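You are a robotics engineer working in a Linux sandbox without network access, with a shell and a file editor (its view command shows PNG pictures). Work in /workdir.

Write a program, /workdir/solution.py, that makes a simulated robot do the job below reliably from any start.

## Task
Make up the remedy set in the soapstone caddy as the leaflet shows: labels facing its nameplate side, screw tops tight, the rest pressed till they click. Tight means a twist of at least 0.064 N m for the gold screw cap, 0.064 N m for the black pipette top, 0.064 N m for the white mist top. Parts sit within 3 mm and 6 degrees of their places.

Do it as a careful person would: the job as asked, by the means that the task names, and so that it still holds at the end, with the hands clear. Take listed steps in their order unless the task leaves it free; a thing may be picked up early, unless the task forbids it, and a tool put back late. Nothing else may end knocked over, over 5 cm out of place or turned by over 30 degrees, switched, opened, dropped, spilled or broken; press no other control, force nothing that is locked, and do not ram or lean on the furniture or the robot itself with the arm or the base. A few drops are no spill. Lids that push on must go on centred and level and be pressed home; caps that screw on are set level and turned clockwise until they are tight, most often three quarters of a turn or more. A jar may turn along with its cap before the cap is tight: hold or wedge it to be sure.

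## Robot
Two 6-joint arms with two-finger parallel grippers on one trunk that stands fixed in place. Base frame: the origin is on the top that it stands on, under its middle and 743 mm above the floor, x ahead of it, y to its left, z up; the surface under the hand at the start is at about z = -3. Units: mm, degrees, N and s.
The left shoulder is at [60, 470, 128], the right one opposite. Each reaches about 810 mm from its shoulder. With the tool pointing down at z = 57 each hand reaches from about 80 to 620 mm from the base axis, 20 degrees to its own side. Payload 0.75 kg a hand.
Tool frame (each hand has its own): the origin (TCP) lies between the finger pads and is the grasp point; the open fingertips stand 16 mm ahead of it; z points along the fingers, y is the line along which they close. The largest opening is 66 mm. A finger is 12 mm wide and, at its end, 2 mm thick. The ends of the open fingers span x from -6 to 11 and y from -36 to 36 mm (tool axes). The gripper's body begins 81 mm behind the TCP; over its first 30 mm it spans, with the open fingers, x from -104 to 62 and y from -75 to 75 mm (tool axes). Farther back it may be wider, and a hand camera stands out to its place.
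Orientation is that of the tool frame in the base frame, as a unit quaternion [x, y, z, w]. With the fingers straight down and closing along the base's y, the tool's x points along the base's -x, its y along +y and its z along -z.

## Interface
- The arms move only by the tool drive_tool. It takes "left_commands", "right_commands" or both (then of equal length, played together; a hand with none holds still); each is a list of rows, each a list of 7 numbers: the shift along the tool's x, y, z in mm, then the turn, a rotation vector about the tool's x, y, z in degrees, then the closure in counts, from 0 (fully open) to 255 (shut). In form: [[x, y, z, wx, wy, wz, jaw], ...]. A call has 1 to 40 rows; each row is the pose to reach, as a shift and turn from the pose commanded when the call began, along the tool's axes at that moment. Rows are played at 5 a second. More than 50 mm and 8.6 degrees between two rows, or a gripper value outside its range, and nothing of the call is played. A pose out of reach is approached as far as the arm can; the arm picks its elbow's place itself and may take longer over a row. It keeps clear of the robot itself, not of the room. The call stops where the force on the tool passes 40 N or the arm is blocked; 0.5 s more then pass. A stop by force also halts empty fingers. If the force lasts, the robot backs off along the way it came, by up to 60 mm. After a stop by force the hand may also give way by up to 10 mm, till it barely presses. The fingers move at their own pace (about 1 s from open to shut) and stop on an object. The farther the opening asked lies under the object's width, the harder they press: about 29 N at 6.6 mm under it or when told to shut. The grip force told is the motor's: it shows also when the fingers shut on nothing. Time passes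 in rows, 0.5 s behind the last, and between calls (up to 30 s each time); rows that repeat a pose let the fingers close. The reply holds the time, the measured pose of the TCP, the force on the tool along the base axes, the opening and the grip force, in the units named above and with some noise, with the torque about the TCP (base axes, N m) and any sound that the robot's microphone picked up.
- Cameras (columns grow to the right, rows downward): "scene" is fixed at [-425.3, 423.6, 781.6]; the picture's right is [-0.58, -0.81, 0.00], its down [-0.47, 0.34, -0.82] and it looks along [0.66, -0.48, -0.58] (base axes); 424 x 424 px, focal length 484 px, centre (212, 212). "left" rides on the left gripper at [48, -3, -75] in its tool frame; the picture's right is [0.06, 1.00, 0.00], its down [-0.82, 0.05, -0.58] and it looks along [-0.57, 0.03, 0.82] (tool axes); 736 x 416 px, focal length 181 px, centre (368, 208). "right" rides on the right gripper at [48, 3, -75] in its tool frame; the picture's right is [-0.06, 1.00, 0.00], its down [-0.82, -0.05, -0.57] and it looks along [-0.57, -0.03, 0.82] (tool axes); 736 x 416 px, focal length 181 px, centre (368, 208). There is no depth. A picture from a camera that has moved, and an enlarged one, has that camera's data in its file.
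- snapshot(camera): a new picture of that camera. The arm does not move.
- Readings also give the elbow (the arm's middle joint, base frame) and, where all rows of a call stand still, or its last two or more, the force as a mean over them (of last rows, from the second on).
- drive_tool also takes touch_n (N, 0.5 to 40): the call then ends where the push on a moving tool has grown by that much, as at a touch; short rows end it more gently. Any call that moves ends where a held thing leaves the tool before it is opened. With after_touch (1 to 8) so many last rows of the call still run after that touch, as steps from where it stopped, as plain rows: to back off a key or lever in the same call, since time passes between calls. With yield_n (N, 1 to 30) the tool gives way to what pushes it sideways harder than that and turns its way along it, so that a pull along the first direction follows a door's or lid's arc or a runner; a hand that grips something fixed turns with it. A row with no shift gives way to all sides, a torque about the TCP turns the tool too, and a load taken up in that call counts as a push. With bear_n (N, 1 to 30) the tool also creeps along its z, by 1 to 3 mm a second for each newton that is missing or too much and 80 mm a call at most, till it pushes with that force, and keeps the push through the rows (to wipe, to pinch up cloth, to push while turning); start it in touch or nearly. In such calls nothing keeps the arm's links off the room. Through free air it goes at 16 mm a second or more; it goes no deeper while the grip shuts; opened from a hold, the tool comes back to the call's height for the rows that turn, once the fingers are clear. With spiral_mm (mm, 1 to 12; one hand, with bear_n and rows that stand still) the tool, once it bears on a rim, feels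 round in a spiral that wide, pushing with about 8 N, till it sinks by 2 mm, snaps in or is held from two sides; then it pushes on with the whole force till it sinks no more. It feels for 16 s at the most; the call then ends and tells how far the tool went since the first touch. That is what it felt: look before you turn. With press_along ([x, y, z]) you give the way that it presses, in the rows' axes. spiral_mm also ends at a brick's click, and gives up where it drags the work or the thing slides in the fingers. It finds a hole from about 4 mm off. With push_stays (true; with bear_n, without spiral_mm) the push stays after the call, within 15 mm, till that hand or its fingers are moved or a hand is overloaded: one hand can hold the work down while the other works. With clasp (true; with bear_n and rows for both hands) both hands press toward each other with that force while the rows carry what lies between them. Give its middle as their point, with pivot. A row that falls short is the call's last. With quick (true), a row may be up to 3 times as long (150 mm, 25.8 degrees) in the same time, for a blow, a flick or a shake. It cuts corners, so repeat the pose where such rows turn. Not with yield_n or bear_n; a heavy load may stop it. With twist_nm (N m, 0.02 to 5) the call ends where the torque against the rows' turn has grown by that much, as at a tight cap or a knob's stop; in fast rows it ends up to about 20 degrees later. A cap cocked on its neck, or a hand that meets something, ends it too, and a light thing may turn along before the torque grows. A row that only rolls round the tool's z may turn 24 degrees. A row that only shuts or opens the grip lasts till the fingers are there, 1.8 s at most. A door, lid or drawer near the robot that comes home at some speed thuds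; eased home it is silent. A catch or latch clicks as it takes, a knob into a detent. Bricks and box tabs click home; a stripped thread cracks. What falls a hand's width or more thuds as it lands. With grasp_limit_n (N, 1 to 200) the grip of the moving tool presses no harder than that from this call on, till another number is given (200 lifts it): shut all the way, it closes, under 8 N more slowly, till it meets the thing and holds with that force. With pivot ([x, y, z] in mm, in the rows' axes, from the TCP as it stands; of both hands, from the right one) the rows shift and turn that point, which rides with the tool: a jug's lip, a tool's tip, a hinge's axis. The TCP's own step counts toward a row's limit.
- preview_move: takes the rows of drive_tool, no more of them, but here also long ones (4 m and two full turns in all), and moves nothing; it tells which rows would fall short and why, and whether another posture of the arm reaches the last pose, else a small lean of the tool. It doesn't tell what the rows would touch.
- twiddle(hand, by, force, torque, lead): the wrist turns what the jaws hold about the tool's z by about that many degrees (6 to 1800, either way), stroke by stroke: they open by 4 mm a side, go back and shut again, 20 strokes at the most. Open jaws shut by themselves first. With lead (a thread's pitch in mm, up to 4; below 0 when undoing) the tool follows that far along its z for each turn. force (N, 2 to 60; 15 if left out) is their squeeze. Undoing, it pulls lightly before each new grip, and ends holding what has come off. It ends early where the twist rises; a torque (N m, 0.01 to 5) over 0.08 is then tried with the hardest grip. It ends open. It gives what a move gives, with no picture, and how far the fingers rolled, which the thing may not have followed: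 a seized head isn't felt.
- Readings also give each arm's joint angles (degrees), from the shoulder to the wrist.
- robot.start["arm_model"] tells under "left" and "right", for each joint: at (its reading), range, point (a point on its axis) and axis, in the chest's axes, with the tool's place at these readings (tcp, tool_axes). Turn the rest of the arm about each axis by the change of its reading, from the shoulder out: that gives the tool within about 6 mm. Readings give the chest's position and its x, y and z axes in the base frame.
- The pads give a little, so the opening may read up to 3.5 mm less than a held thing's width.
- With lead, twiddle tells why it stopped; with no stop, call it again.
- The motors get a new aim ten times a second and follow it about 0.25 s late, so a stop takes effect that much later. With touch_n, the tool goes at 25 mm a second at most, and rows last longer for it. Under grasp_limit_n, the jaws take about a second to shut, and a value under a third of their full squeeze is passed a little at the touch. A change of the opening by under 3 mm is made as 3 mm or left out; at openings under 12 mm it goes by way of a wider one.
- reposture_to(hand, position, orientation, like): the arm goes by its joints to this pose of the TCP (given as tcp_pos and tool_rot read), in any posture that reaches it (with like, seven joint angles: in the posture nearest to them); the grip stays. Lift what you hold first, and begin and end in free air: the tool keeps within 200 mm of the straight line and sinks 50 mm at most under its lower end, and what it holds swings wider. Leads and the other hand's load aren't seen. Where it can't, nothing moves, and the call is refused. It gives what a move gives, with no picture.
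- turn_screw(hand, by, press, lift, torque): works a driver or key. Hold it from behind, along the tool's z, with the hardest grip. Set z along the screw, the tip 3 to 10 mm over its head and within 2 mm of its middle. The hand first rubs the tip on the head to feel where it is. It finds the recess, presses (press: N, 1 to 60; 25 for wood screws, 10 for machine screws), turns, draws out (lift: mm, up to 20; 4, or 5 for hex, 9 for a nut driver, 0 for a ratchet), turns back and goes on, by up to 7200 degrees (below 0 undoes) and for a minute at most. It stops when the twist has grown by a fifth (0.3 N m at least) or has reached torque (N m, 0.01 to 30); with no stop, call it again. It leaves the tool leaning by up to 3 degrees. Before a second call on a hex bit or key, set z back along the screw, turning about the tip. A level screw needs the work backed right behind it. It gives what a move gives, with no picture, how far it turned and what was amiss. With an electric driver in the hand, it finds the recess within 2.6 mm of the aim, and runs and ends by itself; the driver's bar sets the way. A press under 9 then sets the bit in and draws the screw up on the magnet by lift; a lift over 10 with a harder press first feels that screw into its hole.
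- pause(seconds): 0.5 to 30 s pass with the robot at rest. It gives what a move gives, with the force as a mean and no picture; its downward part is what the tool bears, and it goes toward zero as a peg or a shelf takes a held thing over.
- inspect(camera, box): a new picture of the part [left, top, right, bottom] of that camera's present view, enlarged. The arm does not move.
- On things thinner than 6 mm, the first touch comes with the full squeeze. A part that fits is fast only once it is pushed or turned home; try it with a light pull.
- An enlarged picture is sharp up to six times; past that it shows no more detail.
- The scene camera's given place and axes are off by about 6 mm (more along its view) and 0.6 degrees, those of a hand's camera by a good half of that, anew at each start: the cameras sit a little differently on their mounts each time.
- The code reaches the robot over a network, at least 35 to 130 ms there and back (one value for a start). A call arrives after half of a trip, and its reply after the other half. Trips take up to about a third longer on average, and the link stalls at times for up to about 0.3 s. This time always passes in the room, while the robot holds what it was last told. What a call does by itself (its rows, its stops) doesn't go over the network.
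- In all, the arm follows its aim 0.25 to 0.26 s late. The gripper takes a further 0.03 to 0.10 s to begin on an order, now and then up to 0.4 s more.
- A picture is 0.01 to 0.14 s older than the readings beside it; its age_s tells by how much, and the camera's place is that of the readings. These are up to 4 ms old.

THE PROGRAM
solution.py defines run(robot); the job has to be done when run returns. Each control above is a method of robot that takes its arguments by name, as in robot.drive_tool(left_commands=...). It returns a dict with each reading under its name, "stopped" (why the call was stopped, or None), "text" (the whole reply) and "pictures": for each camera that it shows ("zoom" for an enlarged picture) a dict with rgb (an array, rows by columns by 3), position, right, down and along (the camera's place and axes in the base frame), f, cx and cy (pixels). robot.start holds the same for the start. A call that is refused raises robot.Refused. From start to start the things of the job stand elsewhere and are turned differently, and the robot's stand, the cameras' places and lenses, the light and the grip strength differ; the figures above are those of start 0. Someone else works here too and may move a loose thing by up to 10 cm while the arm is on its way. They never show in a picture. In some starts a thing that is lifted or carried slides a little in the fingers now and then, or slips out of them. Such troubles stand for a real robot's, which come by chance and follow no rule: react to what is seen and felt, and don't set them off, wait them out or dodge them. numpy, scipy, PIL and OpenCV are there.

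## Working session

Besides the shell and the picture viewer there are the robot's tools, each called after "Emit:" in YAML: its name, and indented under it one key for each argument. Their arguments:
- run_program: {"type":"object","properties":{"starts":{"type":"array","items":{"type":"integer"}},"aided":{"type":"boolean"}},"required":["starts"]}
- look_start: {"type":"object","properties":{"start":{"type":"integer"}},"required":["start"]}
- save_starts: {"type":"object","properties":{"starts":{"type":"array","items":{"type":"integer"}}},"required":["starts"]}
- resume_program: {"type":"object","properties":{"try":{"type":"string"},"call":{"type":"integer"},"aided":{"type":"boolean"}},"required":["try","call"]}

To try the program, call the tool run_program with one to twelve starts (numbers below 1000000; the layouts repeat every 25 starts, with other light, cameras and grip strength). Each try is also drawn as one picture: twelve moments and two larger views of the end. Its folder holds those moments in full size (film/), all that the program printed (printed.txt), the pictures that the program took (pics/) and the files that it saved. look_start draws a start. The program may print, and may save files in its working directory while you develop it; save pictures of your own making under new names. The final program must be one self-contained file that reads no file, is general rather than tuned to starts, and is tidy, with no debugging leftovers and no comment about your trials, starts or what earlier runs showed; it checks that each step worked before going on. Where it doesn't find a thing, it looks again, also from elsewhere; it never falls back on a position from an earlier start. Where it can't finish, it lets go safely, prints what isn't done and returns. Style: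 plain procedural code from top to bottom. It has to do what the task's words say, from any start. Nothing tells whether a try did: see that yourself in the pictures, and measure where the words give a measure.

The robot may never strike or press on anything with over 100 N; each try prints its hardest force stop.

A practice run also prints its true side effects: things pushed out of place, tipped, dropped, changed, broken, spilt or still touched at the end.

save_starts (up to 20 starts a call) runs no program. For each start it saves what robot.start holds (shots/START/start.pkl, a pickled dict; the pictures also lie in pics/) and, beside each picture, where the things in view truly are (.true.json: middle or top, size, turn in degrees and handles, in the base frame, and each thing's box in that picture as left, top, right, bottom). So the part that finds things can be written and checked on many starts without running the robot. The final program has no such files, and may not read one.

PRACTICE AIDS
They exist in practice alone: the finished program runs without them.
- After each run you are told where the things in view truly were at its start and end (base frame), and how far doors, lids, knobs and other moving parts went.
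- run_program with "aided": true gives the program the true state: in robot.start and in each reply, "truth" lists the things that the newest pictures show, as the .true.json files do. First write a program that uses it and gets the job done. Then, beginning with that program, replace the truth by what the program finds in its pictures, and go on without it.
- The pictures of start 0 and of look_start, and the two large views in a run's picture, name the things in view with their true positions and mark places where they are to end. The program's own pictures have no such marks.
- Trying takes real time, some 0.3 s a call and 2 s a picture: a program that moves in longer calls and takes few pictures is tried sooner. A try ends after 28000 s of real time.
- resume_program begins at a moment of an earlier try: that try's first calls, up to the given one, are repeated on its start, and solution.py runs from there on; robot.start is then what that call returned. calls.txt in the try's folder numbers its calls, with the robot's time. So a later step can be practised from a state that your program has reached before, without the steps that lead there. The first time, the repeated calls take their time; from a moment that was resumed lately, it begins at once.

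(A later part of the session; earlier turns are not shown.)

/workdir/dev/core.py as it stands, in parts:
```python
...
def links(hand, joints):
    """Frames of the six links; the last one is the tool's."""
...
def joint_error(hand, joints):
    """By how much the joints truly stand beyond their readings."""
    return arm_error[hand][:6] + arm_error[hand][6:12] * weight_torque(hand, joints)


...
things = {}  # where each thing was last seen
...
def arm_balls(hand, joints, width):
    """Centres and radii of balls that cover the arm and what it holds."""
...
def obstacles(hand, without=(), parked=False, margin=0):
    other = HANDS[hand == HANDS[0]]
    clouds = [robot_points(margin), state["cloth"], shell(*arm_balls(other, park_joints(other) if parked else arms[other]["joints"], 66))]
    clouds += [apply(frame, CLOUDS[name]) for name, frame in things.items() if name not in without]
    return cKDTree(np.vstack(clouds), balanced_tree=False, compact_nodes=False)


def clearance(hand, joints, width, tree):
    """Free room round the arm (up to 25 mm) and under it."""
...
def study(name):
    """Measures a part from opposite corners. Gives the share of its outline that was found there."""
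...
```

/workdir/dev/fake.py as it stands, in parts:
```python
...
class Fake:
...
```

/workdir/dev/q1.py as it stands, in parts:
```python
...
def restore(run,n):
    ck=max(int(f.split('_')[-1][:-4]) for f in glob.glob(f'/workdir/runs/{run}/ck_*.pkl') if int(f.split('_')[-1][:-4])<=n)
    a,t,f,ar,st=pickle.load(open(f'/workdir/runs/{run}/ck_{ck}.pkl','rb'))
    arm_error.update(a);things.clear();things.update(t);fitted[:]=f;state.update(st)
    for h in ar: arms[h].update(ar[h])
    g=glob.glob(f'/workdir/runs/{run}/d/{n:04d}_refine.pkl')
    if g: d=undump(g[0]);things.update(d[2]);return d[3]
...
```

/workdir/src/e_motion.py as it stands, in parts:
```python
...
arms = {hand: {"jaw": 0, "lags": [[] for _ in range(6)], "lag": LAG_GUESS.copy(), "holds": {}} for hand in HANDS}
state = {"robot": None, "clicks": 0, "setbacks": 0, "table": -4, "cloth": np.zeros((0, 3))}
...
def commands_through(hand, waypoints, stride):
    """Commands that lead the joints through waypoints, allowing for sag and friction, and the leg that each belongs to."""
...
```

Emit:
run_program:
  starts: [301,302,303,304,305,307,308,310,312,314,315,316]

```text
start 301: the program ran to its end; ended at 1436 s after 1077 calls; force stops 0; side effects: none; picture: runs/040_start301/film.png
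truly, at the start (base frame, mm): soapstone caddy middle [321.0, -105.0, 14.0], turned -92.0 degrees; blue square bottle middle [395.0, 239.0, 38.0], turned -92.0 degrees; green square bottle middle [515.0, 189.0, 30.0], turned -135.0 degrees; red square bottle middle [318.0, 239.0, 38.0], turned 161.0 degrees; open balm tin middle [313.0, 171.0, 17.0], turned -92.0 degrees; roller ball insert middle [340.0, -530.0, 4.0], turned -100.0 degrees; gold screw cap middle [545.0, -493.0, 9.0], turned -54.0 degrees; black pipette top middle [440.0, -217.0, 13.0], turned -158.0 degrees; white mist top middle [398.0, -374.0, 56.0], turned -90.0 degrees; red dust cap middle [361.0, -484.0, 18.0], turned -96.0 degrees; orange tin lid middle [300.0, -410.0, 11.0], turned -136.0 degrees; cap holder middle [356.0, -375.0, 28.0], turned -90.0 degrees; bottle board middle [353.0, 170.0, 1.0], turned -92.0 degrees; leaflet middle [617.0, -63.0, 129.0], turned -87.0 degrees
truly, at the end (base frame, mm): soapstone caddy middle [321.0, -105.0, 14.0], turned -92.0 degrees; blue square bottle middle [323.0, -9.0, 41.0], turned -94.0 degrees; green square bottle middle [322.0, -69.0, 41.0], turned -94.0 degrees; red square bottle middle [320.0, -129.0, 41.0], turned -94.0 degrees; open balm tin middle [318.0, -197.0, 37.0], turned -106.0 degrees; gold screw cap middle [323.0, -9.0, 78.0], turned -4.0 degrees; black pipette top middle [322.0, -69.0, 60.0], turned 12.0 degrees; white mist top middle [320.0, -129.0, 58.0], turned -177.0 degrees; red dust cap middle [320.0, -129.0, 91.0], turned 115.0 degrees; orange tin lid middle [318.0, -197.0, 46.0], turned 41.0 degrees; yellow t-shirt middle [349.0, 451.0, 31.0], its own corners (two of the hem, then the upper outer ends) [[288.0, 448.0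, -2.0], [345.0, 454.0, -2.0], [383.0, 358.0, -2.0], [305.0, 521.0, -2.0]], the middle of its top edge [432.0, 437.0, -2.0], 19% lying open; cap holder middle [356.0, -375.0, 28.0], turned -90.0 degrees; bottle board middle [353.0, 170.0, 1.0], turned -92.0 degrees; purple cloth middle [577.0, 312.0, 15.0], its own corners [[607.0, 352.0, -1.0], [647.0, 230.0, -3.0], [565.0, 336.0, 37.0], [535.0, 412.0, -3.0]], 27% lying open
The remedy set is made up.

start 302: the program ran to its end; ended at 1610 s after 1176 calls; force stops 0; side effects: none; picture: runs/040_start302/film.png
truly, at the start (base frame, mm): soapstone caddy middle [299.0, -76.0, 12.0], turned -71.0 degrees; blue square bottle middle [350.0, 281.0, 36.0], turned -91.0 degrees; green square bottle middle [312.0, 127.0, 36.0], turned -105.0 degrees; red square bottle middle [269.0, 271.0, 36.0], turned 57.0 degrees; open balm tin middle [268.0, 213.0, 15.0], turned -91.0 degrees; roller ball insert middle [164.0, -346.0, 2.0], turned -104.0 degrees; gold screw cap middle [271.0, -262.0, 15.0], turned -161.0 degrees; black pipette top middle [244.0, -511.0, 11.0], turned -129.0 degrees; white mist top middle [313.0, -352.0, 54.0], turned -94.0 degrees; red dust cap middle [497.0, -345.0, 8.0], turned 61.0 degrees; orange tin lid middle [64.0, -172.0, 1.0], turned -31.0 degrees; leaflet middle [529.0, -45.0, 127.0], turned -97.0 degrees; cap holder middle [271.0, -349.0, 26.0], turned -94.0 degrees; bottle board middle [308.0, 212.0, -1.0], turned -91.0 degrees
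truly, at the end (base frame, mm): soapstone caddy middle [299.0, -76.0, 12.0], turned -71.0 degrees; blue square bottle middle [268.0, 15.0, 39.0], turned -74.0 degrees; green square bottle middle [287.0, -42.0, 39.0], turned -74.0 degrees; red square bottle middle [307.0, -99.0, 39.0], turned -74.0 degrees; open balm tin middle [328.0, -163.0, 35.0], turned 2.0 degrees; roller ball insert middle [268.0, 15.0, 76.0], turned -177.0 degrees; gold screw cap middle [268.0, 15.0, 76.0], turned 13.0 degrees; black pipette top middle [287.0, -42.0, 58.0], turned 2.0 degrees; white mist top middle [307.0, -99.0, 55.0], turned 90.0 degrees; red dust cap middle [307.0, -99.0, 89.0], turned 129.0 degrees; orange tin lid middle [328.0, -163.0, 44.0], turned -136.0 degrees; yellow t-shirt middle [322.0, 475.0, 29.0], its own corners (two of the hem, then the upper outer ends) [[261.0, 476.0, -4.0], [319.0, 478.0, -4.0], [350.0, 380.0, -4.0], [283.0, 548.0, -4.0]], the middle of its top edge [404.0, 455.0, -4.0], 19% lying open; cap holder middle [271.0, -349.0, 26.0], turned -94.0 degrees; bottle board middle [308.0, 212.0, -1.0], turned -91.0 degrees; purple cloth middle [540.0, 321.0, 13.0], its own corners [[572.0, 358.0, -3.0], [604.0, 234.0, -5.0], [530.0, 346.0, 35.0], [505.0, 423.0, -5.0]], 27% lying open
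The remedy set is made up.

start 303: the program ran to its end; ended at 1497 s after 1067 calls; force stops 0; side effects: none; picture: runs/040_start303/film.png
truly, at the start (base frame, mm): soapstone caddy middle [371.0, -3.0, 16.0], turned -88.0 degrees; blue square bottle middle [375.0, 343.0, 40.0], turned -82.0 degrees; green square bottle middle [368.0, 197.0, 40.0], turned 50.0 degrees; red square bottle middle [478.0, 241.0, 14.0], turned 162.0 degrees; open balm tin middle [306.0, 262.0, 19.0], turned -82.0 degrees; roller ball insert middle [249.0, -352.0, 6.0], turned 174.0 degrees; gold screw cap middle [218.0, -52.0, 11.0], turned 99.0 degrees; black pipette top middle [287.0, -156.0, 11.0], turned -108.0 degrees; white mist top middle [408.0, -305.0, 58.0], turned -87.0 degrees; red dust cap middle [340.0, -207.0, 20.0], turned -129.0 degrees; orange tin lid middle [469.0, -492.0, 5.0], turned -128.0 degrees; leaflet middle [596.0, -16.0, 131.0], turned -86.0 degrees; bottle board middle [346.0, 268.0, 3.0], turned -82.0 degrees; cap holder middle [366.0, -307.0, 30.0], turned -87.0 degrees; purple cloth middle [558.0, 389.0, 17.0], its own corners [[586.0, 430.0, 1.0], [632.0, 309.0, -1.0], [545.0, 412.0, 39.0], [511.0, 486.0, -1.0]], 27% lying open
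truly, at the end (base frame, mm): soapstone caddy middle [371.0, -3.0, 16.0], turned -88.0 degrees; blue square bottle middle [367.0, 93.0, 43.0], turned -90.0 degrees; green square bottle middle [369.0, 33.0, 43.0], turned -90.0 degrees; red square bottle middle [372.0, -27.0, 43.0], turned -90.0 degrees; open balm tin middle [375.0, -95.0, 39.0], turned -18.0 degrees; roller ball insert middle [367.0, 93.0, 80.0], turned -164.0 degrees; gold screw cap middle [367.0, 93.0, 80.0], turned 15.0 degrees; black pipette top middle [369.0, 33.0, 62.0], turned 19.0 degrees; white mist top middle [372.0, -27.0, 59.0], turned -75.0 degrees; red dust cap middle [372.0, -27.0, 93.0], turned 150.0 degrees; orange tin lid middle [375.0, -95.0, 48.0], turned 111.0 degrees; yellow t-shirt middle [324.0, 517.0, 33.0], its own corners (two of the hem, then the upper outer ends) [[263.0, 511.0, 0.0], [320.0, 520.0, 0.0], [362.0, 426.0, 0.0], [277.0, 585.0, 0.0]], the middle of its top edge [408.0, 507.0, 0.0], 19% lying open; cap holder middle [366.0, -307.0, 30.0], turned -87.0 degrees; bottle board middle [346.0, 268.0, 3.0], turned -82.0 degrees; purple cloth middle [558.0, 389.0, 17.0], its own corners [[586.0, 430.0, 1.0], [632.0, 309.0, -1.0], [545.0, 412.0, 39.0], [511.0, 486.0, -1.0]], 27% lying open; linen towel middle [-147.0, -585.0, 231.0], its own corners [[-5.0, -565.0, 93.0], [-280.0, -583.0, 96.0], [-280.0, -606.0, 145.0], [-6.0, -590.0, 148.0]], 7% lying open
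The remedy set is made up.

start 304: the program ran to its end; ended at 1431 s after 1067 calls; force stops 0; side effects: none; picture: runs/040_start304/film.png
truly, at the start (base frame, mm): soapstone caddy middle [366.0, -80.0, 10.0], turned -82.0 degrees; blue square bottle middle [390.0, 295.0, 34.0], turned -79.0 degrees; green square bottle middle [420.0, 358.0, 26.0], turned -75.0 degrees; red square bottle middle [444.0, 72.0, 8.0], turned -77.0 degrees; open balm tin middle [324.0, 211.0, 13.0], turned -79.0 degrees; roller ball insert middle [259.0, -193.0, 1.0], turned 130.0 degrees; gold screw cap middle [153.0, -116.0, 5.0], turned 57.0 degrees; black pipette top middle [460.0, -486.0, 5.0], turned -141.0 degrees; white mist top middle [408.0, -345.0, 52.0], turned -87.0 degrees; red dust cap middle [255.0, -509.0, 6.0], turned 153.0 degrees; orange tin lid middle [250.0, -113.0, -1.0], turned 149.0 degrees; bottle board middle [364.0, 218.0, -3.0], turned -79.0 degrees; cap holder middle [366.0, -347.0, 24.0], turned -87.0 degrees; leaflet middle [614.0, -53.0, 126.0], turned -96.0 degrees; purple cloth middle [568.0, 338.0, 11.0], its own corners [[597.0, 378.0, -5.0], [640.0, 257.0, -6.0], [556.0, 362.0, 33.0], [524.0, 437.0, -7.0]], 27% lying open; yellow t-shirt middle [338.0, 473.0, 27.0], its own corners (two of the hem, then the upper outer ends) [[277.0, 469.0, -5.0], [334.0, 476.0, -6.0], [374.0, 380.0, -6.0], [293.0, 542.0, -6.0]], the middle of its top edge [421.0, 460.0, -6.0], 19% lying open
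truly, at the end (base frame, mm): soapstone caddy middle [366.0, -80.0, 10.0], turned -82.0 degrees; blue square bottle middle [353.0, 15.0, 37.0], turned -84.0 degrees; green square bottle middle [361.0, -44.0, 37.0], turned -84.0 degrees; red square bottle middle [370.0, -103.0, 37.0], turned -84.0 degrees; open balm tin middle [380.0, -171.0, 33.0], turned -58.0 degrees; roller ball insert middle [353.0, 15.0, 74.0], turned 179.0 degrees; gold screw cap middle [353.0, 15.0, 74.0], turned -10.0 degrees; black pipette top middle [361.0, -44.0, 56.0], turned -9.0 degrees; white mist top middle [370.0, -103.0, 54.0], turned 61.0 degrees; red dust cap middle [370.0, -103.0, 87.0], turned -17.0 degrees; orange tin lid middle [380.0, -171.0, 42.0], turned 173.0 degrees; yellow t-shirt middle [338.0, 473.0, 27.0], its own corners (two of the hem, then the upper outer ends) [[277.0, 469.0, -5.0], [334.0, 476.0, -6.0], [374.0, 380.0, -6.0], [293.0, 542.0, -6.0]], the middle of its top edge [421.0, 460.0, -6.0], 19% lying open; cap holder middle [366.0, -347.0, 24.0], turned -87.0 degrees; bottle board middle [364.0, 218.0, -3.0], turned -79.0 degrees; purple cloth middle [568.0, 338.0, 11.0], its own corners [[597.0, 378.0, -5.0], [640.0, 257.0, -6.0], [556.0, 362.0, 33.0], [524.0, 437.0, -7.0]], 27% lying open
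The remedy set is made up.

start 305: the program ran to its end; ended at 1503 s after 1126 calls; force stops 0; side effects: none; picture: runs/040_start305/film.png
truly, at the start (base frame, mm): soapstone caddy middle [349.0, -56.0, 15.0], turned -93.0 degrees; blue square bottle middle [382.0, 287.0, 39.0], turned -92.0 degrees; green square bottle middle [465.0, 271.0, 31.0], turned 88.0 degrees; red square bottle middle [446.0, -70.0, 31.0], turned 113.0 degrees; open balm tin middle [300.0, 220.0, 18.0], turned -92.0 degrees; roller ball insert middle [396.0, -525.0, 5.0], turned -114.0 degrees; gold screw cap middle [514.0, -375.0, 10.0], turned -66.0 degrees; black pipette top middle [247.0, -420.0, 14.0], turned -44.0 degrees; white mist top middle [397.0, -351.0, 57.0], turned -88.0 degrees; red dust cap middle [449.0, -188.0, 11.0], turned -18.0 degrees; orange tin lid middle [269.0, -298.0, 11.0], turned -14.0 degrees; bottle board middle [339.0, 219.0, 2.0], turned -92.0 degrees; leaflet middle [605.0, -29.0, 130.0], turned -85.0 degrees; cap holder middle [355.0, -352.0, 29.0], turned -88.0 degrees; purple cloth middle [558.0, 340.0, 16.0], its own corners [[587.0, 381.0, 0.0], [631.0, 259.0, -2.0], [546.0, 364.0, 38.0], [513.0, 438.0, -2.0]], 27% lying open
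truly, at the end (base frame, mm): soapstone caddy middle [349.0, -56.0, 15.0], turned -94.0 degrees; blue square bottle middle [355.0, 40.0, 42.0], turned -96.0 degrees; green square bottle middle [351.0, -20.0, 42.0], turned -96.0 degrees; red square bottle middle [348.0, -80.0, 42.0], turned -96.0 degrees; open balm tin middle [344.0, -147.0, 38.0], turned -83.0 degrees; gold screw cap middle [355.0, 40.0, 79.0], turned 9.0 degrees; black pipette top middle [351.0, -20.0, 61.0], turned -20.0 degrees; white mist top middle [348.0, -80.0, 59.0], turned 84.0 degrees; red dust cap middle [348.0, -80.0, 92.0], turned 159.0 degrees; orange tin lid middle [344.0, -147.0, 47.0], turned -93.0 degrees; yellow t-shirt middle [327.0, 472.0, 32.0], its own corners (two of the hem, then the upper outer ends) [[266.0, 468.0, -1.0], [323.0, 475.0, -1.0], [363.0, 380.0, -1.0], [281.0, 541.0, -1.0]], the middle of its top edge [410.0, 461.0, -1.0], 19% lying open; cap holder middle [355.0, -352.0, 29.0], turned -88.0 degrees; bottle board middle [340.0, 219.0, 2.0], turned -92.0 degrees; purple cloth middle [558.0, 340.0, 16.0], its own corners [[587.0, 381.0, 0.0], [631.0, 259.0, -2.0], [546.0, 364.0, 38.0], [513.0, 438.0, -2.0]], 27% lying open
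With the pipette: row 8 (row 8: the arm would meet the robot's body; short by 5.0 mm and 0.0 degrees)
With the pipette: row 8 (row 8: the arm would meet the robot's body; short by 6.0 mm and 0.0 degrees)
The remedy set is made up.

start 307: the program ran to its end; ended at 1380 s after 1062 calls; force stops 0; side effects: none; picture: runs/040_start307/film.png
truly, at the start (base frame, mm): soapstone caddy middle [312.0, -54.0, 12.0], turned -89.0 degrees; blue square bottle middle [347.0, 283.0, 36.0], turned -84.0 degrees; green square bottle middle [393.0, 35.0, 28.0], turned 46.0 degrees; red square bottle middle [428.0, -80.0, 28.0], turned -72.0 degrees; open balm tin middle [274.0, 206.0, 15.0], turned -84.0 degrees; roller ball insert middle [395.0, -205.0, 2.0], turned -14.0 degrees; gold screw cap middle [372.0, -417.0, 15.0], turned 56.0 degrees; black pipette top middle [209.0, -461.0, 12.0], turned -76.0 degrees; white mist top middle [396.0, -363.0, 54.0], turned -87.0 degrees; red dust cap middle [369.0, -226.0, 7.0], turned 3.0 degrees; orange tin lid middle [89.0, -164.0, 1.0], turned -171.0 degrees; cap holder middle [354.0, -365.0, 26.0], turned -87.0 degrees; bottle board middle [314.0, 210.0, -1.0], turned -84.0 degrees; leaflet middle [578.0, -31.0, 127.0], turned -81.0 degrees
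truly, at the end (base frame, mm): soapstone caddy middle [312.0, -54.0, 12.0], turned -89.0 degrees; blue square bottle middle [311.0, 42.0, 39.0], turned -92.0 degrees; green square bottle middle [312.0, -18.0, 39.0], turned -91.0 degrees; red square bottle middle [313.0, -78.0, 39.0], turned -91.0 degrees; open balm tin middle [314.0, -146.0, 35.0], turned 47.0 degrees; roller ball insert middle [311.0, 42.0, 76.0], turned -168.0 degrees; gold screw cap middle [311.0, 42.0, 76.0], turned 43.0 degrees; black pipette top middle [312.0, -18.0, 58.0], turned 15.0 degrees; white mist top middle [313.0, -78.0, 55.0], turned -45.0 degrees; red dust cap middle [313.0, -78.0, 89.0], turned -42.0 degrees; orange tin lid middle [314.0, -146.0, 44.0], turned 105.0 degrees; yellow t-shirt middle [293.0, 474.0, 29.0], its own corners (two of the hem, then the upper outer ends) [[232.0, 469.0, -4.0], [289.0, 477.0, -4.0], [332.0, 383.0, -4.0], [246.0, 542.0, -4.0]], the middle of its top edge [377.0, 464.0, -4.0], 19% lying open; cap holder middle [354.0, -365.0, 26.0], turned -87.0 degrees; bottle board middle [314.0, 210.0, -1.0], turned -84.0 degrees; purple cloth middle [527.0, 346.0, 12.0], its own corners [[555.0, 387.0, -3.0], [601.0, 267.0, -5.0], [514.0, 370.0, 35.0], [480.0, 444.0, -5.0]], 27% lying open
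The remedy set is made up.

start 308: the program ran to its end; ended at 1932 s after 1348 calls; force stops 0; side effects: none; picture: runs/040_start308/film.png
truly, at the start (base frame, mm): soapstone caddy middle [362.0, -47.0, 8.0], turned -103.0 degrees; blue square bottle middle [341.0, 303.0, 32.0], turned -73.0 degrees; green square bottle middle [345.0, 148.0, 32.0], turned -14.0 degrees; red square bottle middle [433.0, 325.0, 6.0], turned 108.0 degrees; open balm tin middle [284.0, 213.0, 11.0], turned -73.0 degrees; roller ball insert middle [324.0, -416.0, 6.0], turned 117.0 degrees; gold screw cap middle [470.0, -194.0, 3.0], turned -115.0 degrees; black pipette top middle [209.0, -115.0, 7.0], turned 175.0 degrees; white mist top middle [420.0, -315.0, 50.0], turned -75.0 degrees; red dust cap middle [197.0, -276.0, 4.0], turned 137.0 degrees; orange tin lid middle [402.0, -431.0, 5.0], turned -25.0 degrees; leaflet middle [569.0, -29.0, 123.0], turned -84.0 degrees; bottle board middle [323.0, 224.0, -5.0], turned -73.0 degrees; cap holder middle [379.0, -326.0, 22.0], turned -75.0 degrees; purple cloth middle [515.0, 384.0, 8.0], its own corners [[541.0, 427.0, -7.0], [594.0, 310.0, -9.0], [492.0, 404.0, 34.0], [463.0, 479.0, -9.0]], 27% lying open
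truly, at the end (base frame, mm): soapstone caddy middle [362.0, -47.0, 8.0], turned -103.0 degrees; blue square bottle middle [384.0, 46.0, 35.0], turned -105.0 degrees; green square bottle middle [449.0, 62.0, 6.0], turned 98.0 degrees; red square bottle middle [357.0, -71.0, 35.0], turned -104.0 degrees; open balm tin middle [342.0, -138.0, 31.0], turned -153.0 degrees; gold screw cap middle [384.0, 46.0, 72.0], turned -17.0 degrees; black pipette top middle [209.0, -115.0, 7.0], turned 175.0 degrees; white mist top middle [357.0, -71.0, 52.0], turned -55.0 degrees; red dust cap middle [357.0, -71.0, 85.0], turned 1.0 degrees; orange tin lid middle [342.0, -138.0, 40.0], turned -50.0 degrees; yellow t-shirt middle [274.0, 497.0, 25.0], its own corners (two of the hem, then the upper outer ends) [[213.0, 487.0, -8.0], [270.0, 499.0, -8.0], [318.0, 408.0, -8.0], [222.0, 562.0, -8.0]], the middle of its top edge [358.0, 492.0, -8.0], 19% lying open; cap holder middle [379.0, -326.0, 22.0], turned -75.0 degrees; bottle board middle [323.0, 224.0, -5.0], turned -73.0 degrees; purple cloth middle [515.0, 384.0, 8.0], its own corners [[540.0, 427.0, -7.0], [594.0, 310.0, -9.0], [485.0, 405.0, 30.0], [463.0, 479.0, -9.0]], 27% lying open
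With the green bottle: stopped in row 9 (left hand): the held thing left the tool; the commanded pose is now the measured one
With the green bottle: there is no room to grip the green bottle
With the green bottle: there is no room to grip the green bottle
With the green bottle: there is no room to grip the green bottle
With the green bottle: there is no room to grip the green bottle
With the green bottle: there is no room to grip the green bottle
With the green bottle: there is no room to grip the green bottle
With the green bottle: there is no room to grip the green bottle
With the green bottle: there is no room to grip the green bottle
With the green bottle: there is no room to grip the green bottle
With the green bottle: there is no room to grip the green bottle
With the green bottle: there is no room to grip the green bottle
With the green bottle: there is no room to grip the green bottle
With the green bottle: there is no room to grip the green bottle
With the red bottle: stopped in row 8 (left hand): the held thing left the tool; the commanded pose is now the measured one
Not done: green bottle, pipette

start 310: the program ran to its end; ended at 1542 s after 1111 calls; force stops 1, the hardest at 40 N; side effects: none; picture: runs/040_start310/film.png
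truly, at the start (base frame, mm): soapstone caddy middle [301.0, -110.0, 10.0], turned -89.0 degrees; blue square bottle middle [348.0, 229.0, 35.0], turned -90.0 degrees; green square bottle middle [463.0, 112.0, 27.0], turned -160.0 degrees; red square bottle middle [431.0, -13.0, 27.0], turned 169.0 degrees; open balm tin middle [269.0, 158.0, 13.0], turned -90.0 degrees; roller ball insert middle [411.0, -271.0, 1.0], turned 24.0 degrees; gold screw cap middle [205.0, -144.0, 6.0], turned -65.0 degrees; black pipette top middle [427.0, -418.0, 6.0], turned 59.0 degrees; white mist top middle [355.0, -401.0, 52.0], turned -90.0 degrees; red dust cap middle [215.0, -251.0, 6.0], turned 133.0 degrees; orange tin lid middle [268.0, -571.0, -1.0], turned 88.0 degrees; yellow t-shirt middle [305.0, 423.0, 28.0], its own corners (two of the hem, then the upper outer ends) [[244.0, 420.0, -5.0], [302.0, 426.0, -5.0], [340.0, 330.0, -6.0], [261.0, 494.0, -6.0]], the middle of its top edge [389.0, 410.0, -5.0], 19% lying open; cap holder middle [313.0, -402.0, 24.0], turned -90.0 degrees; purple cloth middle [534.0, 286.0, 11.0], its own corners [[563.0, 325.0, -4.0], [604.0, 203.0, -6.0], [522.0, 310.0, 34.0], [491.0, 385.0, -6.0]], 27% lying open; leaflet middle [568.0, -150.0, 126.0], turned -90.0 degrees; bottle board middle [309.0, 158.0, -3.0], turned -90.0 degrees
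truly, at the end (base frame, mm): soapstone caddy middle [301.0, -110.0, 10.0], turned -89.0 degrees; blue square bottle middle [300.0, -14.0, 38.0], turned -92.0 degrees; green square bottle middle [301.0, -74.0, 38.0], turned -91.0 degrees; red square bottle middle [301.0, -134.0, 38.0], turned -91.0 degrees; open balm tin middle [302.0, -203.0, 33.0], turned -16.0 degrees; gold screw cap middle [300.0, -14.0, 74.0], turned 13.0 degrees; black pipette top middle [301.0, -74.0, 57.0], turned 14.0 degrees; white mist top middle [301.0, -134.0, 54.0], turned 74.0 degrees; red dust cap middle [301.0, -134.0, 88.0], turned 96.0 degrees; orange tin lid middle [302.0, -203.0, 43.0], turned 62.0 degrees; yellow t-shirt middle [305.0, 423.0, 28.0], its own corners (two of the hem, then the upper outer ends) [[244.0, 420.0, -5.0], [302.0, 426.0, -5.0], [340.0, 330.0, -6.0], [261.0, 494.0, -6.0]], the middle of its top edge [389.0, 410.0, -5.0], 19% lying open; cap holder middle [313.0, -402.0, 24.0], turned -90.0 degrees; bottle board middle [309.0, 158.0, -3.0], turned -90.0 degrees; purple cloth middle [534.0, 286.0, 11.0], its own corners [[563.0, 325.0, -4.0], [604.0, 203.0, -6.0], [522.0, 310.0, 34.0], [491.0, 385.0, -6.0]], 27% lying open
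With the roller: stopped in row 37 (right hand): the force on the tool passed its limit at 40 N (the readings are from after the stop); the commanded pose is now the measured one
The remedy set is made up.

start 312: the program ran to its end; ended at 1508 s after 1116 calls; force stops 0; side effects: none; picture: runs/040_start312/film.png
truly, at the start (base frame, mm): soapstone caddy middle [286.0, -95.0, 12.0], turned -106.0 degrees; blue square bottle middle [351.0, 263.0, 37.0], turned -91.0 degrees; green square bottle middle [424.0, 157.0, 29.0], turned 134.0 degrees; red square bottle middle [398.0, 53.0, 29.0], turned 163.0 degrees; open balm tin middle [269.0, 195.0, 15.0], turned -91.0 degrees; gold screw cap middle [292.0, -431.0, 15.0], turned 138.0 degrees; black pipette top middle [420.0, -442.0, 8.0], turned 142.0 degrees; white mist top middle [341.0, -357.0, 54.0], turned -91.0 degrees; red dust cap middle [328.0, -559.0, 8.0], turned -65.0 degrees; orange tin lid middle [401.0, -504.0, 1.0], turned -174.0 degrees; cap holder middle [299.0, -356.0, 26.0], turned -91.0 degrees; bottle board middle [309.0, 194.0, -1.0], turned -91.0 degrees; leaflet middle [563.0, -112.0, 128.0], turned -96.0 degrees; purple cloth middle [538.0, 315.0, 13.0], its own corners [[568.0, 354.0, -3.0], [606.0, 230.0, -4.0], [527.0, 339.0, 35.0], [498.0, 415.0, -4.0]], 27% lying open
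truly, at the end (base frame, mm): soapstone caddy middle [287.0, -95.0, 12.0], turned -106.0 degrees; blue square bottle middle [314.0, -3.0, 40.0], turned -109.0 degrees; green square bottle middle [297.0, -61.0, 40.0], turned -109.0 degrees; red square bottle middle [280.0, -118.0, 40.0], turned -108.0 degrees; open balm tin middle [261.0, -183.0, 35.0], turned 53.0 degrees; gold screw cap middle [314.0, -3.0, 76.0], turned -4.0 degrees; black pipette top middle [297.0, -61.0, 58.0], turned -33.0 degrees; white mist top middle [280.0, -118.0, 56.0], turned 77.0 degrees; red dust cap middle [280.0, -118.0, 89.0], turned -107.0 degrees; orange tin lid middle [261.0, -183.0, 44.0], turned 141.0 degrees; yellow t-shirt middle [314.0, 459.0, 30.0], its own corners (two of the hem, then the upper outer ends) [[253.0, 458.0, -3.0], [310.0, 462.0, -4.0], [345.0, 365.0, -4.0], [272.0, 531.0, -4.0]], the middle of its top edge [397.0, 443.0, -3.0], 19% lying open; cap holder middle [299.0, -356.0, 26.0], turned -91.0 degrees; bottle board middle [309.0, 194.0, -1.0], turned -91.0 degrees; purple cloth middle [538.0, 315.0, 13.0], its own corners [[568.0, 354.0, -3.0], [606.0, 230.0, -4.0], [527.0, 339.0, 35.0], [498.0, 415.0, -4.0]], 27% lying open
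The remedy set is made up.

start 314: the program ran to its end; ended at 1564 s after 1162 calls; force stops 0; side effects: none; picture: runs/040_start314/film.png
truly, at the start (base frame, mm): soapstone caddy middle [308.0, -105.0, 15.0], turned -93.0 degrees; blue square bottle middle [415.0, 232.0, 40.0], turned -90.0 degrees; green square bottle middle [430.0, -11.0, 32.0], turned -105.0 degrees; red square bottle middle [255.0, 269.0, 13.0], turned 167.0 degrees; open balm tin middle [335.0, 162.0, 18.0], turned -90.0 degrees; roller ball insert middle [215.0, -383.0, 6.0], turned -123.0 degrees; gold screw cap middle [457.0, -378.0, 11.0], turned -141.0 degrees; black pipette top middle [352.0, -446.0, 31.0], turned 163.0 degrees; white mist top middle [351.0, -380.0, 57.0], turned -97.0 degrees; red dust cap middle [118.0, -184.0, 11.0], turned 27.0 degrees; orange tin lid middle [377.0, -552.0, 4.0], turned 154.0 degrees; yellow t-shirt middle [404.0, 445.0, 33.0], its own corners (two of the hem, then the upper outer ends) [[344.0, 449.0, 0.0], [401.0, 448.0, 0.0], [427.0, 348.0, -1.0], [369.0, 520.0, -1.0]], the middle of its top edge [485.0, 421.0, 0.0], 19% lying open; cap holder middle [309.0, -375.0, 29.0], turned -97.0 degrees; purple cloth middle [614.0, 279.0, 16.0], its own corners [[648.0, 315.0, 1.0], [673.0, 189.0, -1.0], [605.0, 305.0, 39.0], [584.0, 383.0, -1.0]], 27% lying open; leaflet middle [562.0, -137.0, 131.0], turned -98.0 degrees; bottle board middle [375.0, 162.0, 2.0], turned -90.0 degrees
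truly, at the end (base frame, mm): soapstone caddy middle [308.0, -105.0, 15.0], turned -93.0 degrees; blue square bottle middle [313.0, -9.0, 43.0], turned -95.0 degrees; green square bottle middle [310.0, -69.0, 43.0], turned -95.0 degrees; red square bottle middle [307.0, -129.0, 43.0], turned -94.0 degrees; open balm tin middle [304.0, -197.0, 38.0], turned 93.0 degrees; gold screw cap middle [313.0, -9.0, 79.0], turned 6.0 degrees; black pipette top middle [310.0, -69.0, 62.0], turned 17.0 degrees; white mist top middle [307.0, -129.0, 59.0], turned 71.0 degrees; red dust cap middle [307.0, -129.0, 93.0], turned -46.0 degrees; orange tin lid middle [304.0, -197.0, 48.0], turned 141.0 degrees; yellow t-shirt middle [404.0, 445.0, 33.0], its own corners (two of the hem, then the upper outer ends) [[344.0, 449.0, 0.0], [401.0, 448.0, 0.0], [427.0, 348.0, -1.0], [369.0, 520.0, -1.0]], the middle of its top edge [485.0, 421.0, 0.0], 19% lying open; cap holder middle [310.0, -375.0, 29.0], turned -97.0 degrees; bottle board middle [375.0, 162.0, 2.0], turned -90.0 degrees
The remedy set is made up.

start 315: the program ran to its end; ended at 1643 s after 1211 calls; force stops 0; side effects: none; picture: runs/040_start315/film.png
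truly, at the start (base frame, mm): soapstone caddy middle [334.0, -113.0, 14.0], turned -94.0 degrees; blue square bottle middle [378.0, 237.0, 38.0], turned -92.0 degrees; green square bottle middle [289.0, 233.0, 38.0], turned -30.0 degrees; red square bottle middle [528.0, 145.0, 30.0], turned -127.0 degrees; open balm tin middle [295.0, 171.0, 17.0], turned -92.0 degrees; roller ball insert middle [329.0, -449.0, 12.0], turned 89.0 degrees; gold screw cap middle [162.0, -296.0, 9.0], turned 145.0 degrees; black pipette top middle [315.0, -559.0, 13.0], turned -60.0 degrees; white mist top middle [369.0, -390.0, 56.0], turned -95.0 degrees; red dust cap middle [429.0, -117.0, 10.0], turned 109.0 degrees; orange tin lid middle [146.0, -186.0, 3.0], turned -117.0 degrees; bottle board middle [335.0, 169.0, 1.0], turned -92.0 degrees; cap holder middle [327.0, -386.0, 28.0], turned -95.0 degrees; leaflet middle [584.0, -124.0, 129.0], turned -90.0 degrees
truly, at the end (base frame, mm): soapstone caddy middle [334.0, -113.0, 14.0], turned -94.0 degrees; blue square bottle middle [341.0, -18.0, 41.0], turned -96.0 degrees; green square bottle middle [337.0, -77.0, 41.0], turned -96.0 degrees; red square bottle middle [332.0, -137.0, 41.0], turned -96.0 degrees; open balm tin middle [328.0, -206.0, 37.0], turned 63.0 degrees; roller ball insert middle [341.0, -18.0, 78.0], turned 162.0 degrees; gold screw cap middle [341.0, -18.0, 78.0], turned -127.0 degrees; black pipette top middle [337.0, -77.0, 60.0], turned 9.0 degrees; white mist top middle [332.0, -137.0, 58.0], turned 39.0 degrees; red dust cap middle [332.0, -137.0, 91.0], turned -61.0 degrees; orange tin lid middle [328.0, -206.0, 46.0], turned -126.0 degrees; yellow t-shirt middle [343.0, 434.0, 31.0], its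 own corners (two of the hem, then the upper outer ends) [[282.0, 434.0, -2.0], [340.0, 437.0, -2.0], [374.0, 340.0, -2.0], [303.0, 506.0, -2.0]], the middle of its top edge [426.0, 417.0, -2.0], 19% lying open; cap holder middle [327.0, -386.0, 28.0], turned -95.0 degrees; bottle board middle [335.0, 169.0, 1.0], turned -92.0 degrees; purple cloth middle [565.0, 286.0, 15.0], its own corners [[596.0, 324.0, -1.0], [632.0, 200.0, -3.0], [554.0, 311.0, 37.0], [527.0, 387.0, -3.0]], 27% lying open
With the gold cap: the gold cap is no longer where it was
The remedy set is made up.

start 316: the program ran to its end; ended at 1567 s after 1132 calls; force stops 0; side effects: none; picture: runs/040_start316/film.png
truly, at the start (base frame, mm): soapstone caddy middle [304.0, -48.0, 9.0], turned -92.0 degrees; blue square bottle middle [339.0, 289.0, 34.0], turned -90.0 degrees; green square bottle middle [393.0, 368.0, 26.0], turned 110.0 degrees; red square bottle middle [425.0, 195.0, 7.0], turned -105.0 degrees; open balm tin middle [258.0, 219.0, 12.0], turned -90.0 degrees; roller ball insert middle [388.0, -209.0, 0.0], turned -83.0 degrees; gold screw cap middle [162.0, -93.0, 5.0], turned 142.0 degrees; black pipette top middle [291.0, -268.0, 13.0], turned 128.0 degrees; white mist top middle [338.0, -341.0, 51.0], turned -90.0 degrees; red dust cap middle [78.0, -137.0, 5.0], turned -77.0 degrees; orange tin lid middle [424.0, -463.0, -2.0], turned -9.0 degrees; leaflet middle [523.0, -85.0, 125.0], turned -91.0 degrees; bottle board middle [298.0, 219.0, -4.0], turned -90.0 degrees; cap holder middle [296.0, -341.0, 23.0], turned -90.0 degrees; purple cloth middle [525.0, 344.0, 10.0], its own corners [[554.0, 383.0, -5.0], [594.0, 261.0, -7.0],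 [513.0, 368.0, 33.0], [483.0, 444.0, -7.0]], 27% lying open
truly, at the end (base frame, mm): soapstone caddy middle [304.0, -47.0, 9.0], turned -92.0 degrees; blue square bottle middle [307.0, 49.0, 37.0], turned -94.0 degrees; green square bottle middle [305.0, -12.0, 37.0], turned -94.0 degrees; red square bottle middle [303.0, -71.0, 37.0], turned -93.0 degrees; open balm tin middle [301.0, -140.0, 32.0], turned -27.0 degrees; roller ball insert middle [307.0, 49.0, 74.0], turned 72.0 degrees; gold screw cap middle [307.0, 49.0, 73.0], turned -5.0 degrees; black pipette top middle [305.0, -12.0, 56.0], turned 4.0 degrees; white mist top middle [303.0, -71.0, 53.0], turned 41.0 degrees; red dust cap middle [303.0, -71.0, 87.0], turned -1.0 degrees; orange tin lid middle [301.0, -140.0, 42.0], turned -81.0 degrees; yellow t-shirt middle [298.0, 485.0, 27.0], its own corners (two of the hem, then the upper outer ends) [[237.0, 482.0, -6.0], [294.0, 488.0, -6.0], [331.0, 391.0, -7.0], [255.0, 555.0, -7.0]], the middle of its top edge [381.0, 470.0, -6.0], 19% lying open; cap holder middle [296.0, -341.0, 23.0], turned -90.0 degrees; bottle board middle [298.0, 219.0, -4.0], turned -90.0 degrees; purple cloth middle [525.0, 344.0, 10.0], its own corners [[554.0, 383.0, -5.0], [594.0, 261.0, -7.0], [513.0, 368.0, 33.0], [483.0, 444.0, -7.0]], 27% lying open
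The remedy set is made up.
```

```bash
cd /workdir; cmp solution.py /tmp/sol_040.py && echo same; ls runs/040_start308; ls runs/040_start308/pics | wc -l; ls runs/040_start308/pics | sed -n 70,130p | tr '\n' ' '; grep -n -i "stopped\|left the" runs/040_start308/calls.txt runs/040_start310/calls.txt | cut -c1-300; sed -n 185,200p runs/040_start308/calls.txt | cut -c1-200; cat dev/mont.py dev/q1.py
```

```text
same
calls.txt
film
film.png
pics
printed.txt
solution.py
422
1105_zoom.png 1112_zoom.json 1112_zoom.png 1115_zoom.json 1115_zoom.png 111_zoom.json 111_zoom.png 1132_zoom.json 1132_zoom.png 1145_zoom.json 1145_zoom.png 1149_zoom.json 1149_zoom.png 114_zoom.json 114_zoom.png 1152_zoom.json 1152_zoom.png 120_zoom.json 120_zoom.png 1215_zoom.json 1215_zoom.png 1219_zoom.json 1219_zoom.png 1224_zoom.json 1224_zoom.png 123_zoom.json 123_zoom.png 126_zoom.json 126_zoom.png 1270_zoom.json 1270_zoom.png 1274_zoom.json 1274_zoom.png 1278_zoom.json 1278_zoom.png 1282_zoom.json 1282_zoom.png 1286_zoom.json 1286_zoom.png 1295_zoom.json 1295_zoom.png 1298_zoom.json 1298_zoom.png 1308_zoom.json 1308_zoom.png 130_zoom.json 130_zoom.png 1318_zoom.json 1318_zoom.png 1322_zoom.json 1322_zoom.png 1325_zoom.json 1325_zoom.png 1337_zoom.json 1337_zoom.png 133_zoom.json 133_zoom.png 1341_zoom.json 1341_zoom.png 1345_zoom.json 1345_zoom.png 185 258.3 s preview_move
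186 258.4 s preview_move
187 263.3 s drive_tool
188 263.4 s inspect
189 265.1 s preview_move
190 265.2 s preview_move
191 270.2 s drive_tool
192 270.2 s inspect
193 272.4 s drive_tool
194 274.0 s drive_tool
195 275.8 s drive_tool
196 277.9 s drive_tool
197 278.0 s preview_move
198 280.5 s drive_tool
199 282.2 s drive_tool
200 283.1 s reposture_to
import sys,cv2,numpy as np
def mont(ims,cols,out,scale=1):
    ims=[cv2.imread(i) if isinstance(i,str) else i for i in ims]
    if scale!=1: ims=[cv2.resize(i,None,fx=scale,fy=scale,interpolation=cv2.INTER_CUBIC if scale>1 else cv2.INTER_AREA) for i in ims]
    h=max(i.shape[0] for i in ims);w=max(i.shape[1] for i in ims)
    rows=(len(ims)+cols-1)//cols
    M=np.zeros((rows*h,cols*w,3),np.uint8)
    for k,i in enumerate(ims):
        M[k//cols*h:k//cols*h+i.shape[0],k%cols*w:k%cols*w+i.shape[1]]=i
    cv2.imwrite(out,M)
if __name__=='__main__':
    mont(sys.argv[4:],int(sys.argv[2]),sys.argv[1],float(sys.argv[3]))
from h import *
import glob
def restore(run,n):
    ck=max(int(f.split('_')[-1][:-4]) for f in glob.glob(f'/workdir/runs/{run}/ck_*.pkl') if int(f.split('_')[-1][:-4])<=n)
    a,t,f,ar,st=pickle.load(open(f'/workdir/runs/{run}/ck_{ck}.pkl','rb'))
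    arm_error.update(a);things.clear();things.update(t);fitted[:]=f;state.update(st)
    for h in ar: arms[h].update(ar[h])
    g=glob.glob(f'/workdir/runs/{run}/d/{n:04d}_refine.pkl')
    if g: d=undump(g[0]);things.update(d[2]);return d[3]
if __name__=='__main__':
    run,n,name=sys.argv[1],int(sys.argv[2]),sys.argv[3]
    restore(run,n);print(things[name].round(2))
    for hand in HANDS:
        tree=obstacles(hand,[name],parked=True);tools=things[name]@grip_poses(name)
        for i,s in enumerate(SPINS):
            if name in BOTTLES and s%90: continue
            for j,l in enumerate(LEANS):
                t=tools[i,j]
                if 180-tilt(t)>68 or abs(t[2,1])>.3 or l%15: continue
                q=joints_for(hand,shift(np.outer([0,.4,1],rise(name)*Z))@t)
                if joint_room(q).min()>-5: print(hand,s,l,'lean %.0f'%(180-tilt(t)),joint_room(q).min().round(),np.min(clearance(hand,q,GRIPS[name][1]+6,tree),1).round(1))
```

View /workdir/runs/040_start308/film.png

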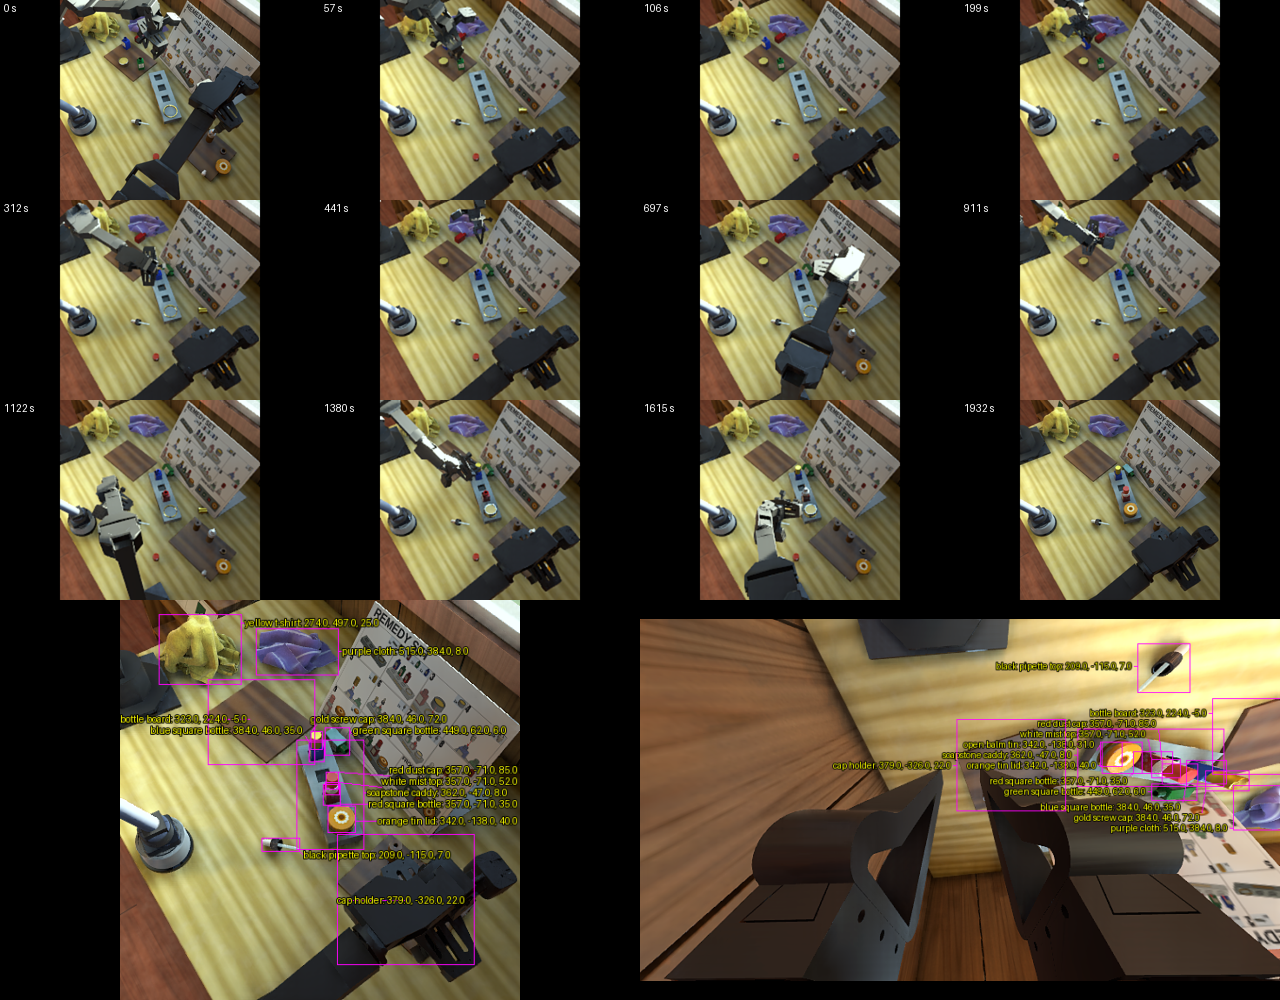

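```bash
cd /workdir/runs; grep -n -B9 -A6 "passed its limit" 036_start110/log.txt | cut -c1-260 | head -40; echo; grep -n -B12 -A4 "reposture" 040_start310/calls.txt | sed -n 8,40p | tr '\n' ';'; echo; ls 040_start310/film; cat 040_start310/printed.txt
```

```text
76-288   lower [-0.7  0.5 -0.   0.1  0.1  0. ] [2.6, 1.0, 4.9]
77-289   lower [ 0.3 -0.3  1.8  0.2 -0.   0.2] [6.5, 3.7, 13.5]
78-290   jaw 63.6 63.7 0.0 [ 306.7 -207.5   48.5] t154.9
79-299   fit height_over_seat 0.72 [-0.5  0.3  0.5  0.1 -0.5  0.2]
80-299   fit height_over_seat 0.69 [-0.6  0.5 -0.2 -0.1 -0.   0. ]
81-299   fit height_over_seat 0.67 [ 0.2 -0.6 -1.3 -0.1  0.5 -5.4]
82-299 SEAT tin 0.2 [ 0.2 -0.6  0.2 -0.1  0.5 -5.4] true (array([93. ,  0.4, 23. ]), 91.0, 0)
83-299 INSTALLED tin True cpu 49
84-299 CHECKPOINT roller
85:302   reply drive_tool {'stopped': 'stopped in row 26 (right hand): the force on the tool passed its limit at 40 N (the readings are from after the stop); the commanded pose is now the measured one'}
86:302 PRINT With the roller: stopped in row 26 (right hand): the force on the tool passed its limit at 40 N (the readings are from after the stop); the commanded pose is now the measured one
87-316   fit find_caddy 0.61 [-0.  -0.1 -0.2  0.1  0.1  0. ]
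88-324   refine ['roller'] 0.58 [ 409.1 -274.     1.8] t89.2 true ([411.0, -270.0, 1.0], 24.0, 90)
89-325 plan roller right direct [301. -16.  65.] leans 34.0 55.0
90-328   fit approach 0.62 [-0.5  0.8  0.2  0.1  0.  -0.4]
91-334   settle [-0.04  0.66 -0.7 ] [ 0.2 -0.   0.5]
92-335   jaw 0 13.6 23.7 [ 406.6 -267.2   13.3] t145.9

314-314 469.0 s preview_move;315-315 473.6 s drive_tool;316-316 473.7 s inspect;317-317 473.8 s preview_move;318-318 474.0 s preview_move;319-319 479.4 s drive_tool;320-320 479.4 s inspect;321-321 479.8 s preview_move;322-322 479.9 s preview_move;323-323 487.9 s drive_tool;324-324 490.1 s drive_tool;325-325 490.2 s preview_move;326:326 491.0 s reposture_to;327-327 491.2 s preview_move;328-328 496.6 s drive_tool;329-329 496.7 s inspect;330-330 496.8 s preview_move;--;444-444 659.4 s drive_tool;445-445 661.6 s drive_tool;446-446 661.8 s preview_move;447-447 661.9 s preview_move;448-448 663.9 s drive_tool;449-449 664.0 s inspect;450-450 664.1 s preview_move;451-451 664.2 s preview_move;452-452 667.4 s drive_tool;453-453 667.5 s inspect;454-454 667.9 s preview_move;455-455 674.7 s drive_tool;456:456 675.5 s reposture_to;457-457 675.6 s preview_move;458-458 680.8 s drive_tool;
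00_0s.png
01_43s.png
02_94s.png
03_133s.png
04_252s.png
05_352s.png
06_541s.png
07_754s.png
08_932s.png
09_1089s.png
10_1341s.png
11_1542s.png
With the roller: stopped in row 37 (right hand): the force on the tool passed its limit at 40 N (the readings are from after the stop); the commanded pose is now the measured one
The remedy set is made up.
```

```bash
cd /workdir/dev; cat > /tmp/r1.py <<'E'
import sys;sys.path.insert(0,'/workdir/dev')
from fake import *
restore('036_start110',299)
state['robot']=Fake()
def fol(hand,way,*a,**k):
    print('from',arms[hand]['joints'].round(),'\n',np.round(way))
    C=commands_through(hand,way,32)[0];tree=obstacles(hand,margin=0)
    for i,q in enumerate(C):
        if i%2: continue
        F=links(hand,q+joint_error(hand,q));c,r=arm_balls(hand,q,66)
        print(i+1,q.round(),'tcp',F[5][:3,3].round(),'wrist',F[3][:3,3].round(),'elb',F[2][:3,3].round(),np.round(clearance(hand,q,66,tree)),'ymin %.0f xmax %.0f'%((c[:,1]-r).min(),(c[:,0]+r).max()))
    raise SystemExit
core.follow=fol
print({k:v[:3,3].round().tolist() for k,v in things.items() if k in('wall','leaflet','roller','holder')})
core.study('roller')
E
python3 /tmp/r1.py
```

```text
{'wall': [364.0, -711.0, -5.0], 'leaflet': [473.0, -44.0, -2.0], 'holder': [310.0, -403.0, -6.0], 'roller': [413.0, -284.0, 4.0]}
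from [ 75.  22.  88. -37.  92.  61.] 
 [[  9.  27.  57.  23. 112.  91.]
 [  9.  49.  57.  23. 112.  91.]]
1 [ 75.  22.  87. -37.  92.  61.] tcp [ 281. -137.  137.] wrist [193. -41. 289.] elb [ 109. -312.  385.] [ 25. 108.] ymin -435 xmax 349
3 [ 67.  22.  84. -31.  95.  64.] tcp [ 305. -156.  139.] wrist [250. -55. 302.] elb [ 130. -317.  384.] [ 25. 111.] ymin -436 xmax 398
5 [ 60.  23.  80. -24.  97.  68.] tcp [ 327. -174.  142.] wrist [305. -77. 315.] elb [ 150. -325.  382.] [ 25. 116.] ymin -439 xmax 441
7 [ 53.  23.  77. -17.  99.  71.] tcp [ 349. -191.  148.] wrist [ 356. -107.  329.] elb [ 169. -336.  380.] [ 25. 123.] ymin -443 xmax 476
9 [ 45.  24.  73. -10. 101.  75.] tcp [ 371. -209.  156.] wrist [ 403. -145.  343.] elb [ 187. -350.  379.] [ 25. 134.] ymin -448 xmax 505
11 [ 38.  24.  70.  -4. 104.  78.] tcp [ 393. -229.  168.] wrist [ 445. -189.  356.] elb [ 203. -366.  377.] [ 25. 146.] ymin -455 xmax 526
13 [ 31.  25.  66.   3. 106.  81.] tcp [ 414. -251.  182.] wrist [ 480. -239.  370.] elb [ 217. -384.  376.] [ 25. 162.] ymin -462 xmax 542
15 [ 23.  25.  63.  10. 108.  85.] tcp [ 436. -276.  199.] wrist [ 508. -294.  384.] elb [ 229. -404.  374.] [ 25. 179.] ymin -470 xmax 551
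17 [ 16.  26.  59.  17. 110.  88.] tcp [ 455. -305.  218.] wrist [ 528. -352.  398.] elb [ 238. -425.  372.] [ 25. 199.] ymin -479 xmax 566
19 [  9.  26.  56.  24. 112.  92.] tcp [ 472. -338.  239.] wrist [ 540. -413.  411.] elb [ 245. -448.  371.] [ 25. 222.] ymin -496 xmax 579
21 [  9.  30.  56.  23. 112.  92.] tcp [ 477. -337.  209.] wrist [ 557. -410.  377.] elb [ 260. -446.  358.] [ 25. 190.] ymin -494 xmax 595
23 [  9.  37.  56.  23. 112.  92.] tcp [ 484. -336.  154.] wrist [ 585. -406.  312.] elb [ 287. -442.  331.] [ 25. 131.] ymin -493 xmax 623
25 [  9.  44.  56.  23. 112.  92.] tcp [ 484. -336.   98.] wrist [ 603. -404.  243.] elb [ 311. -439.  300.] [25. 72.] ymin -492 xmax 642
```

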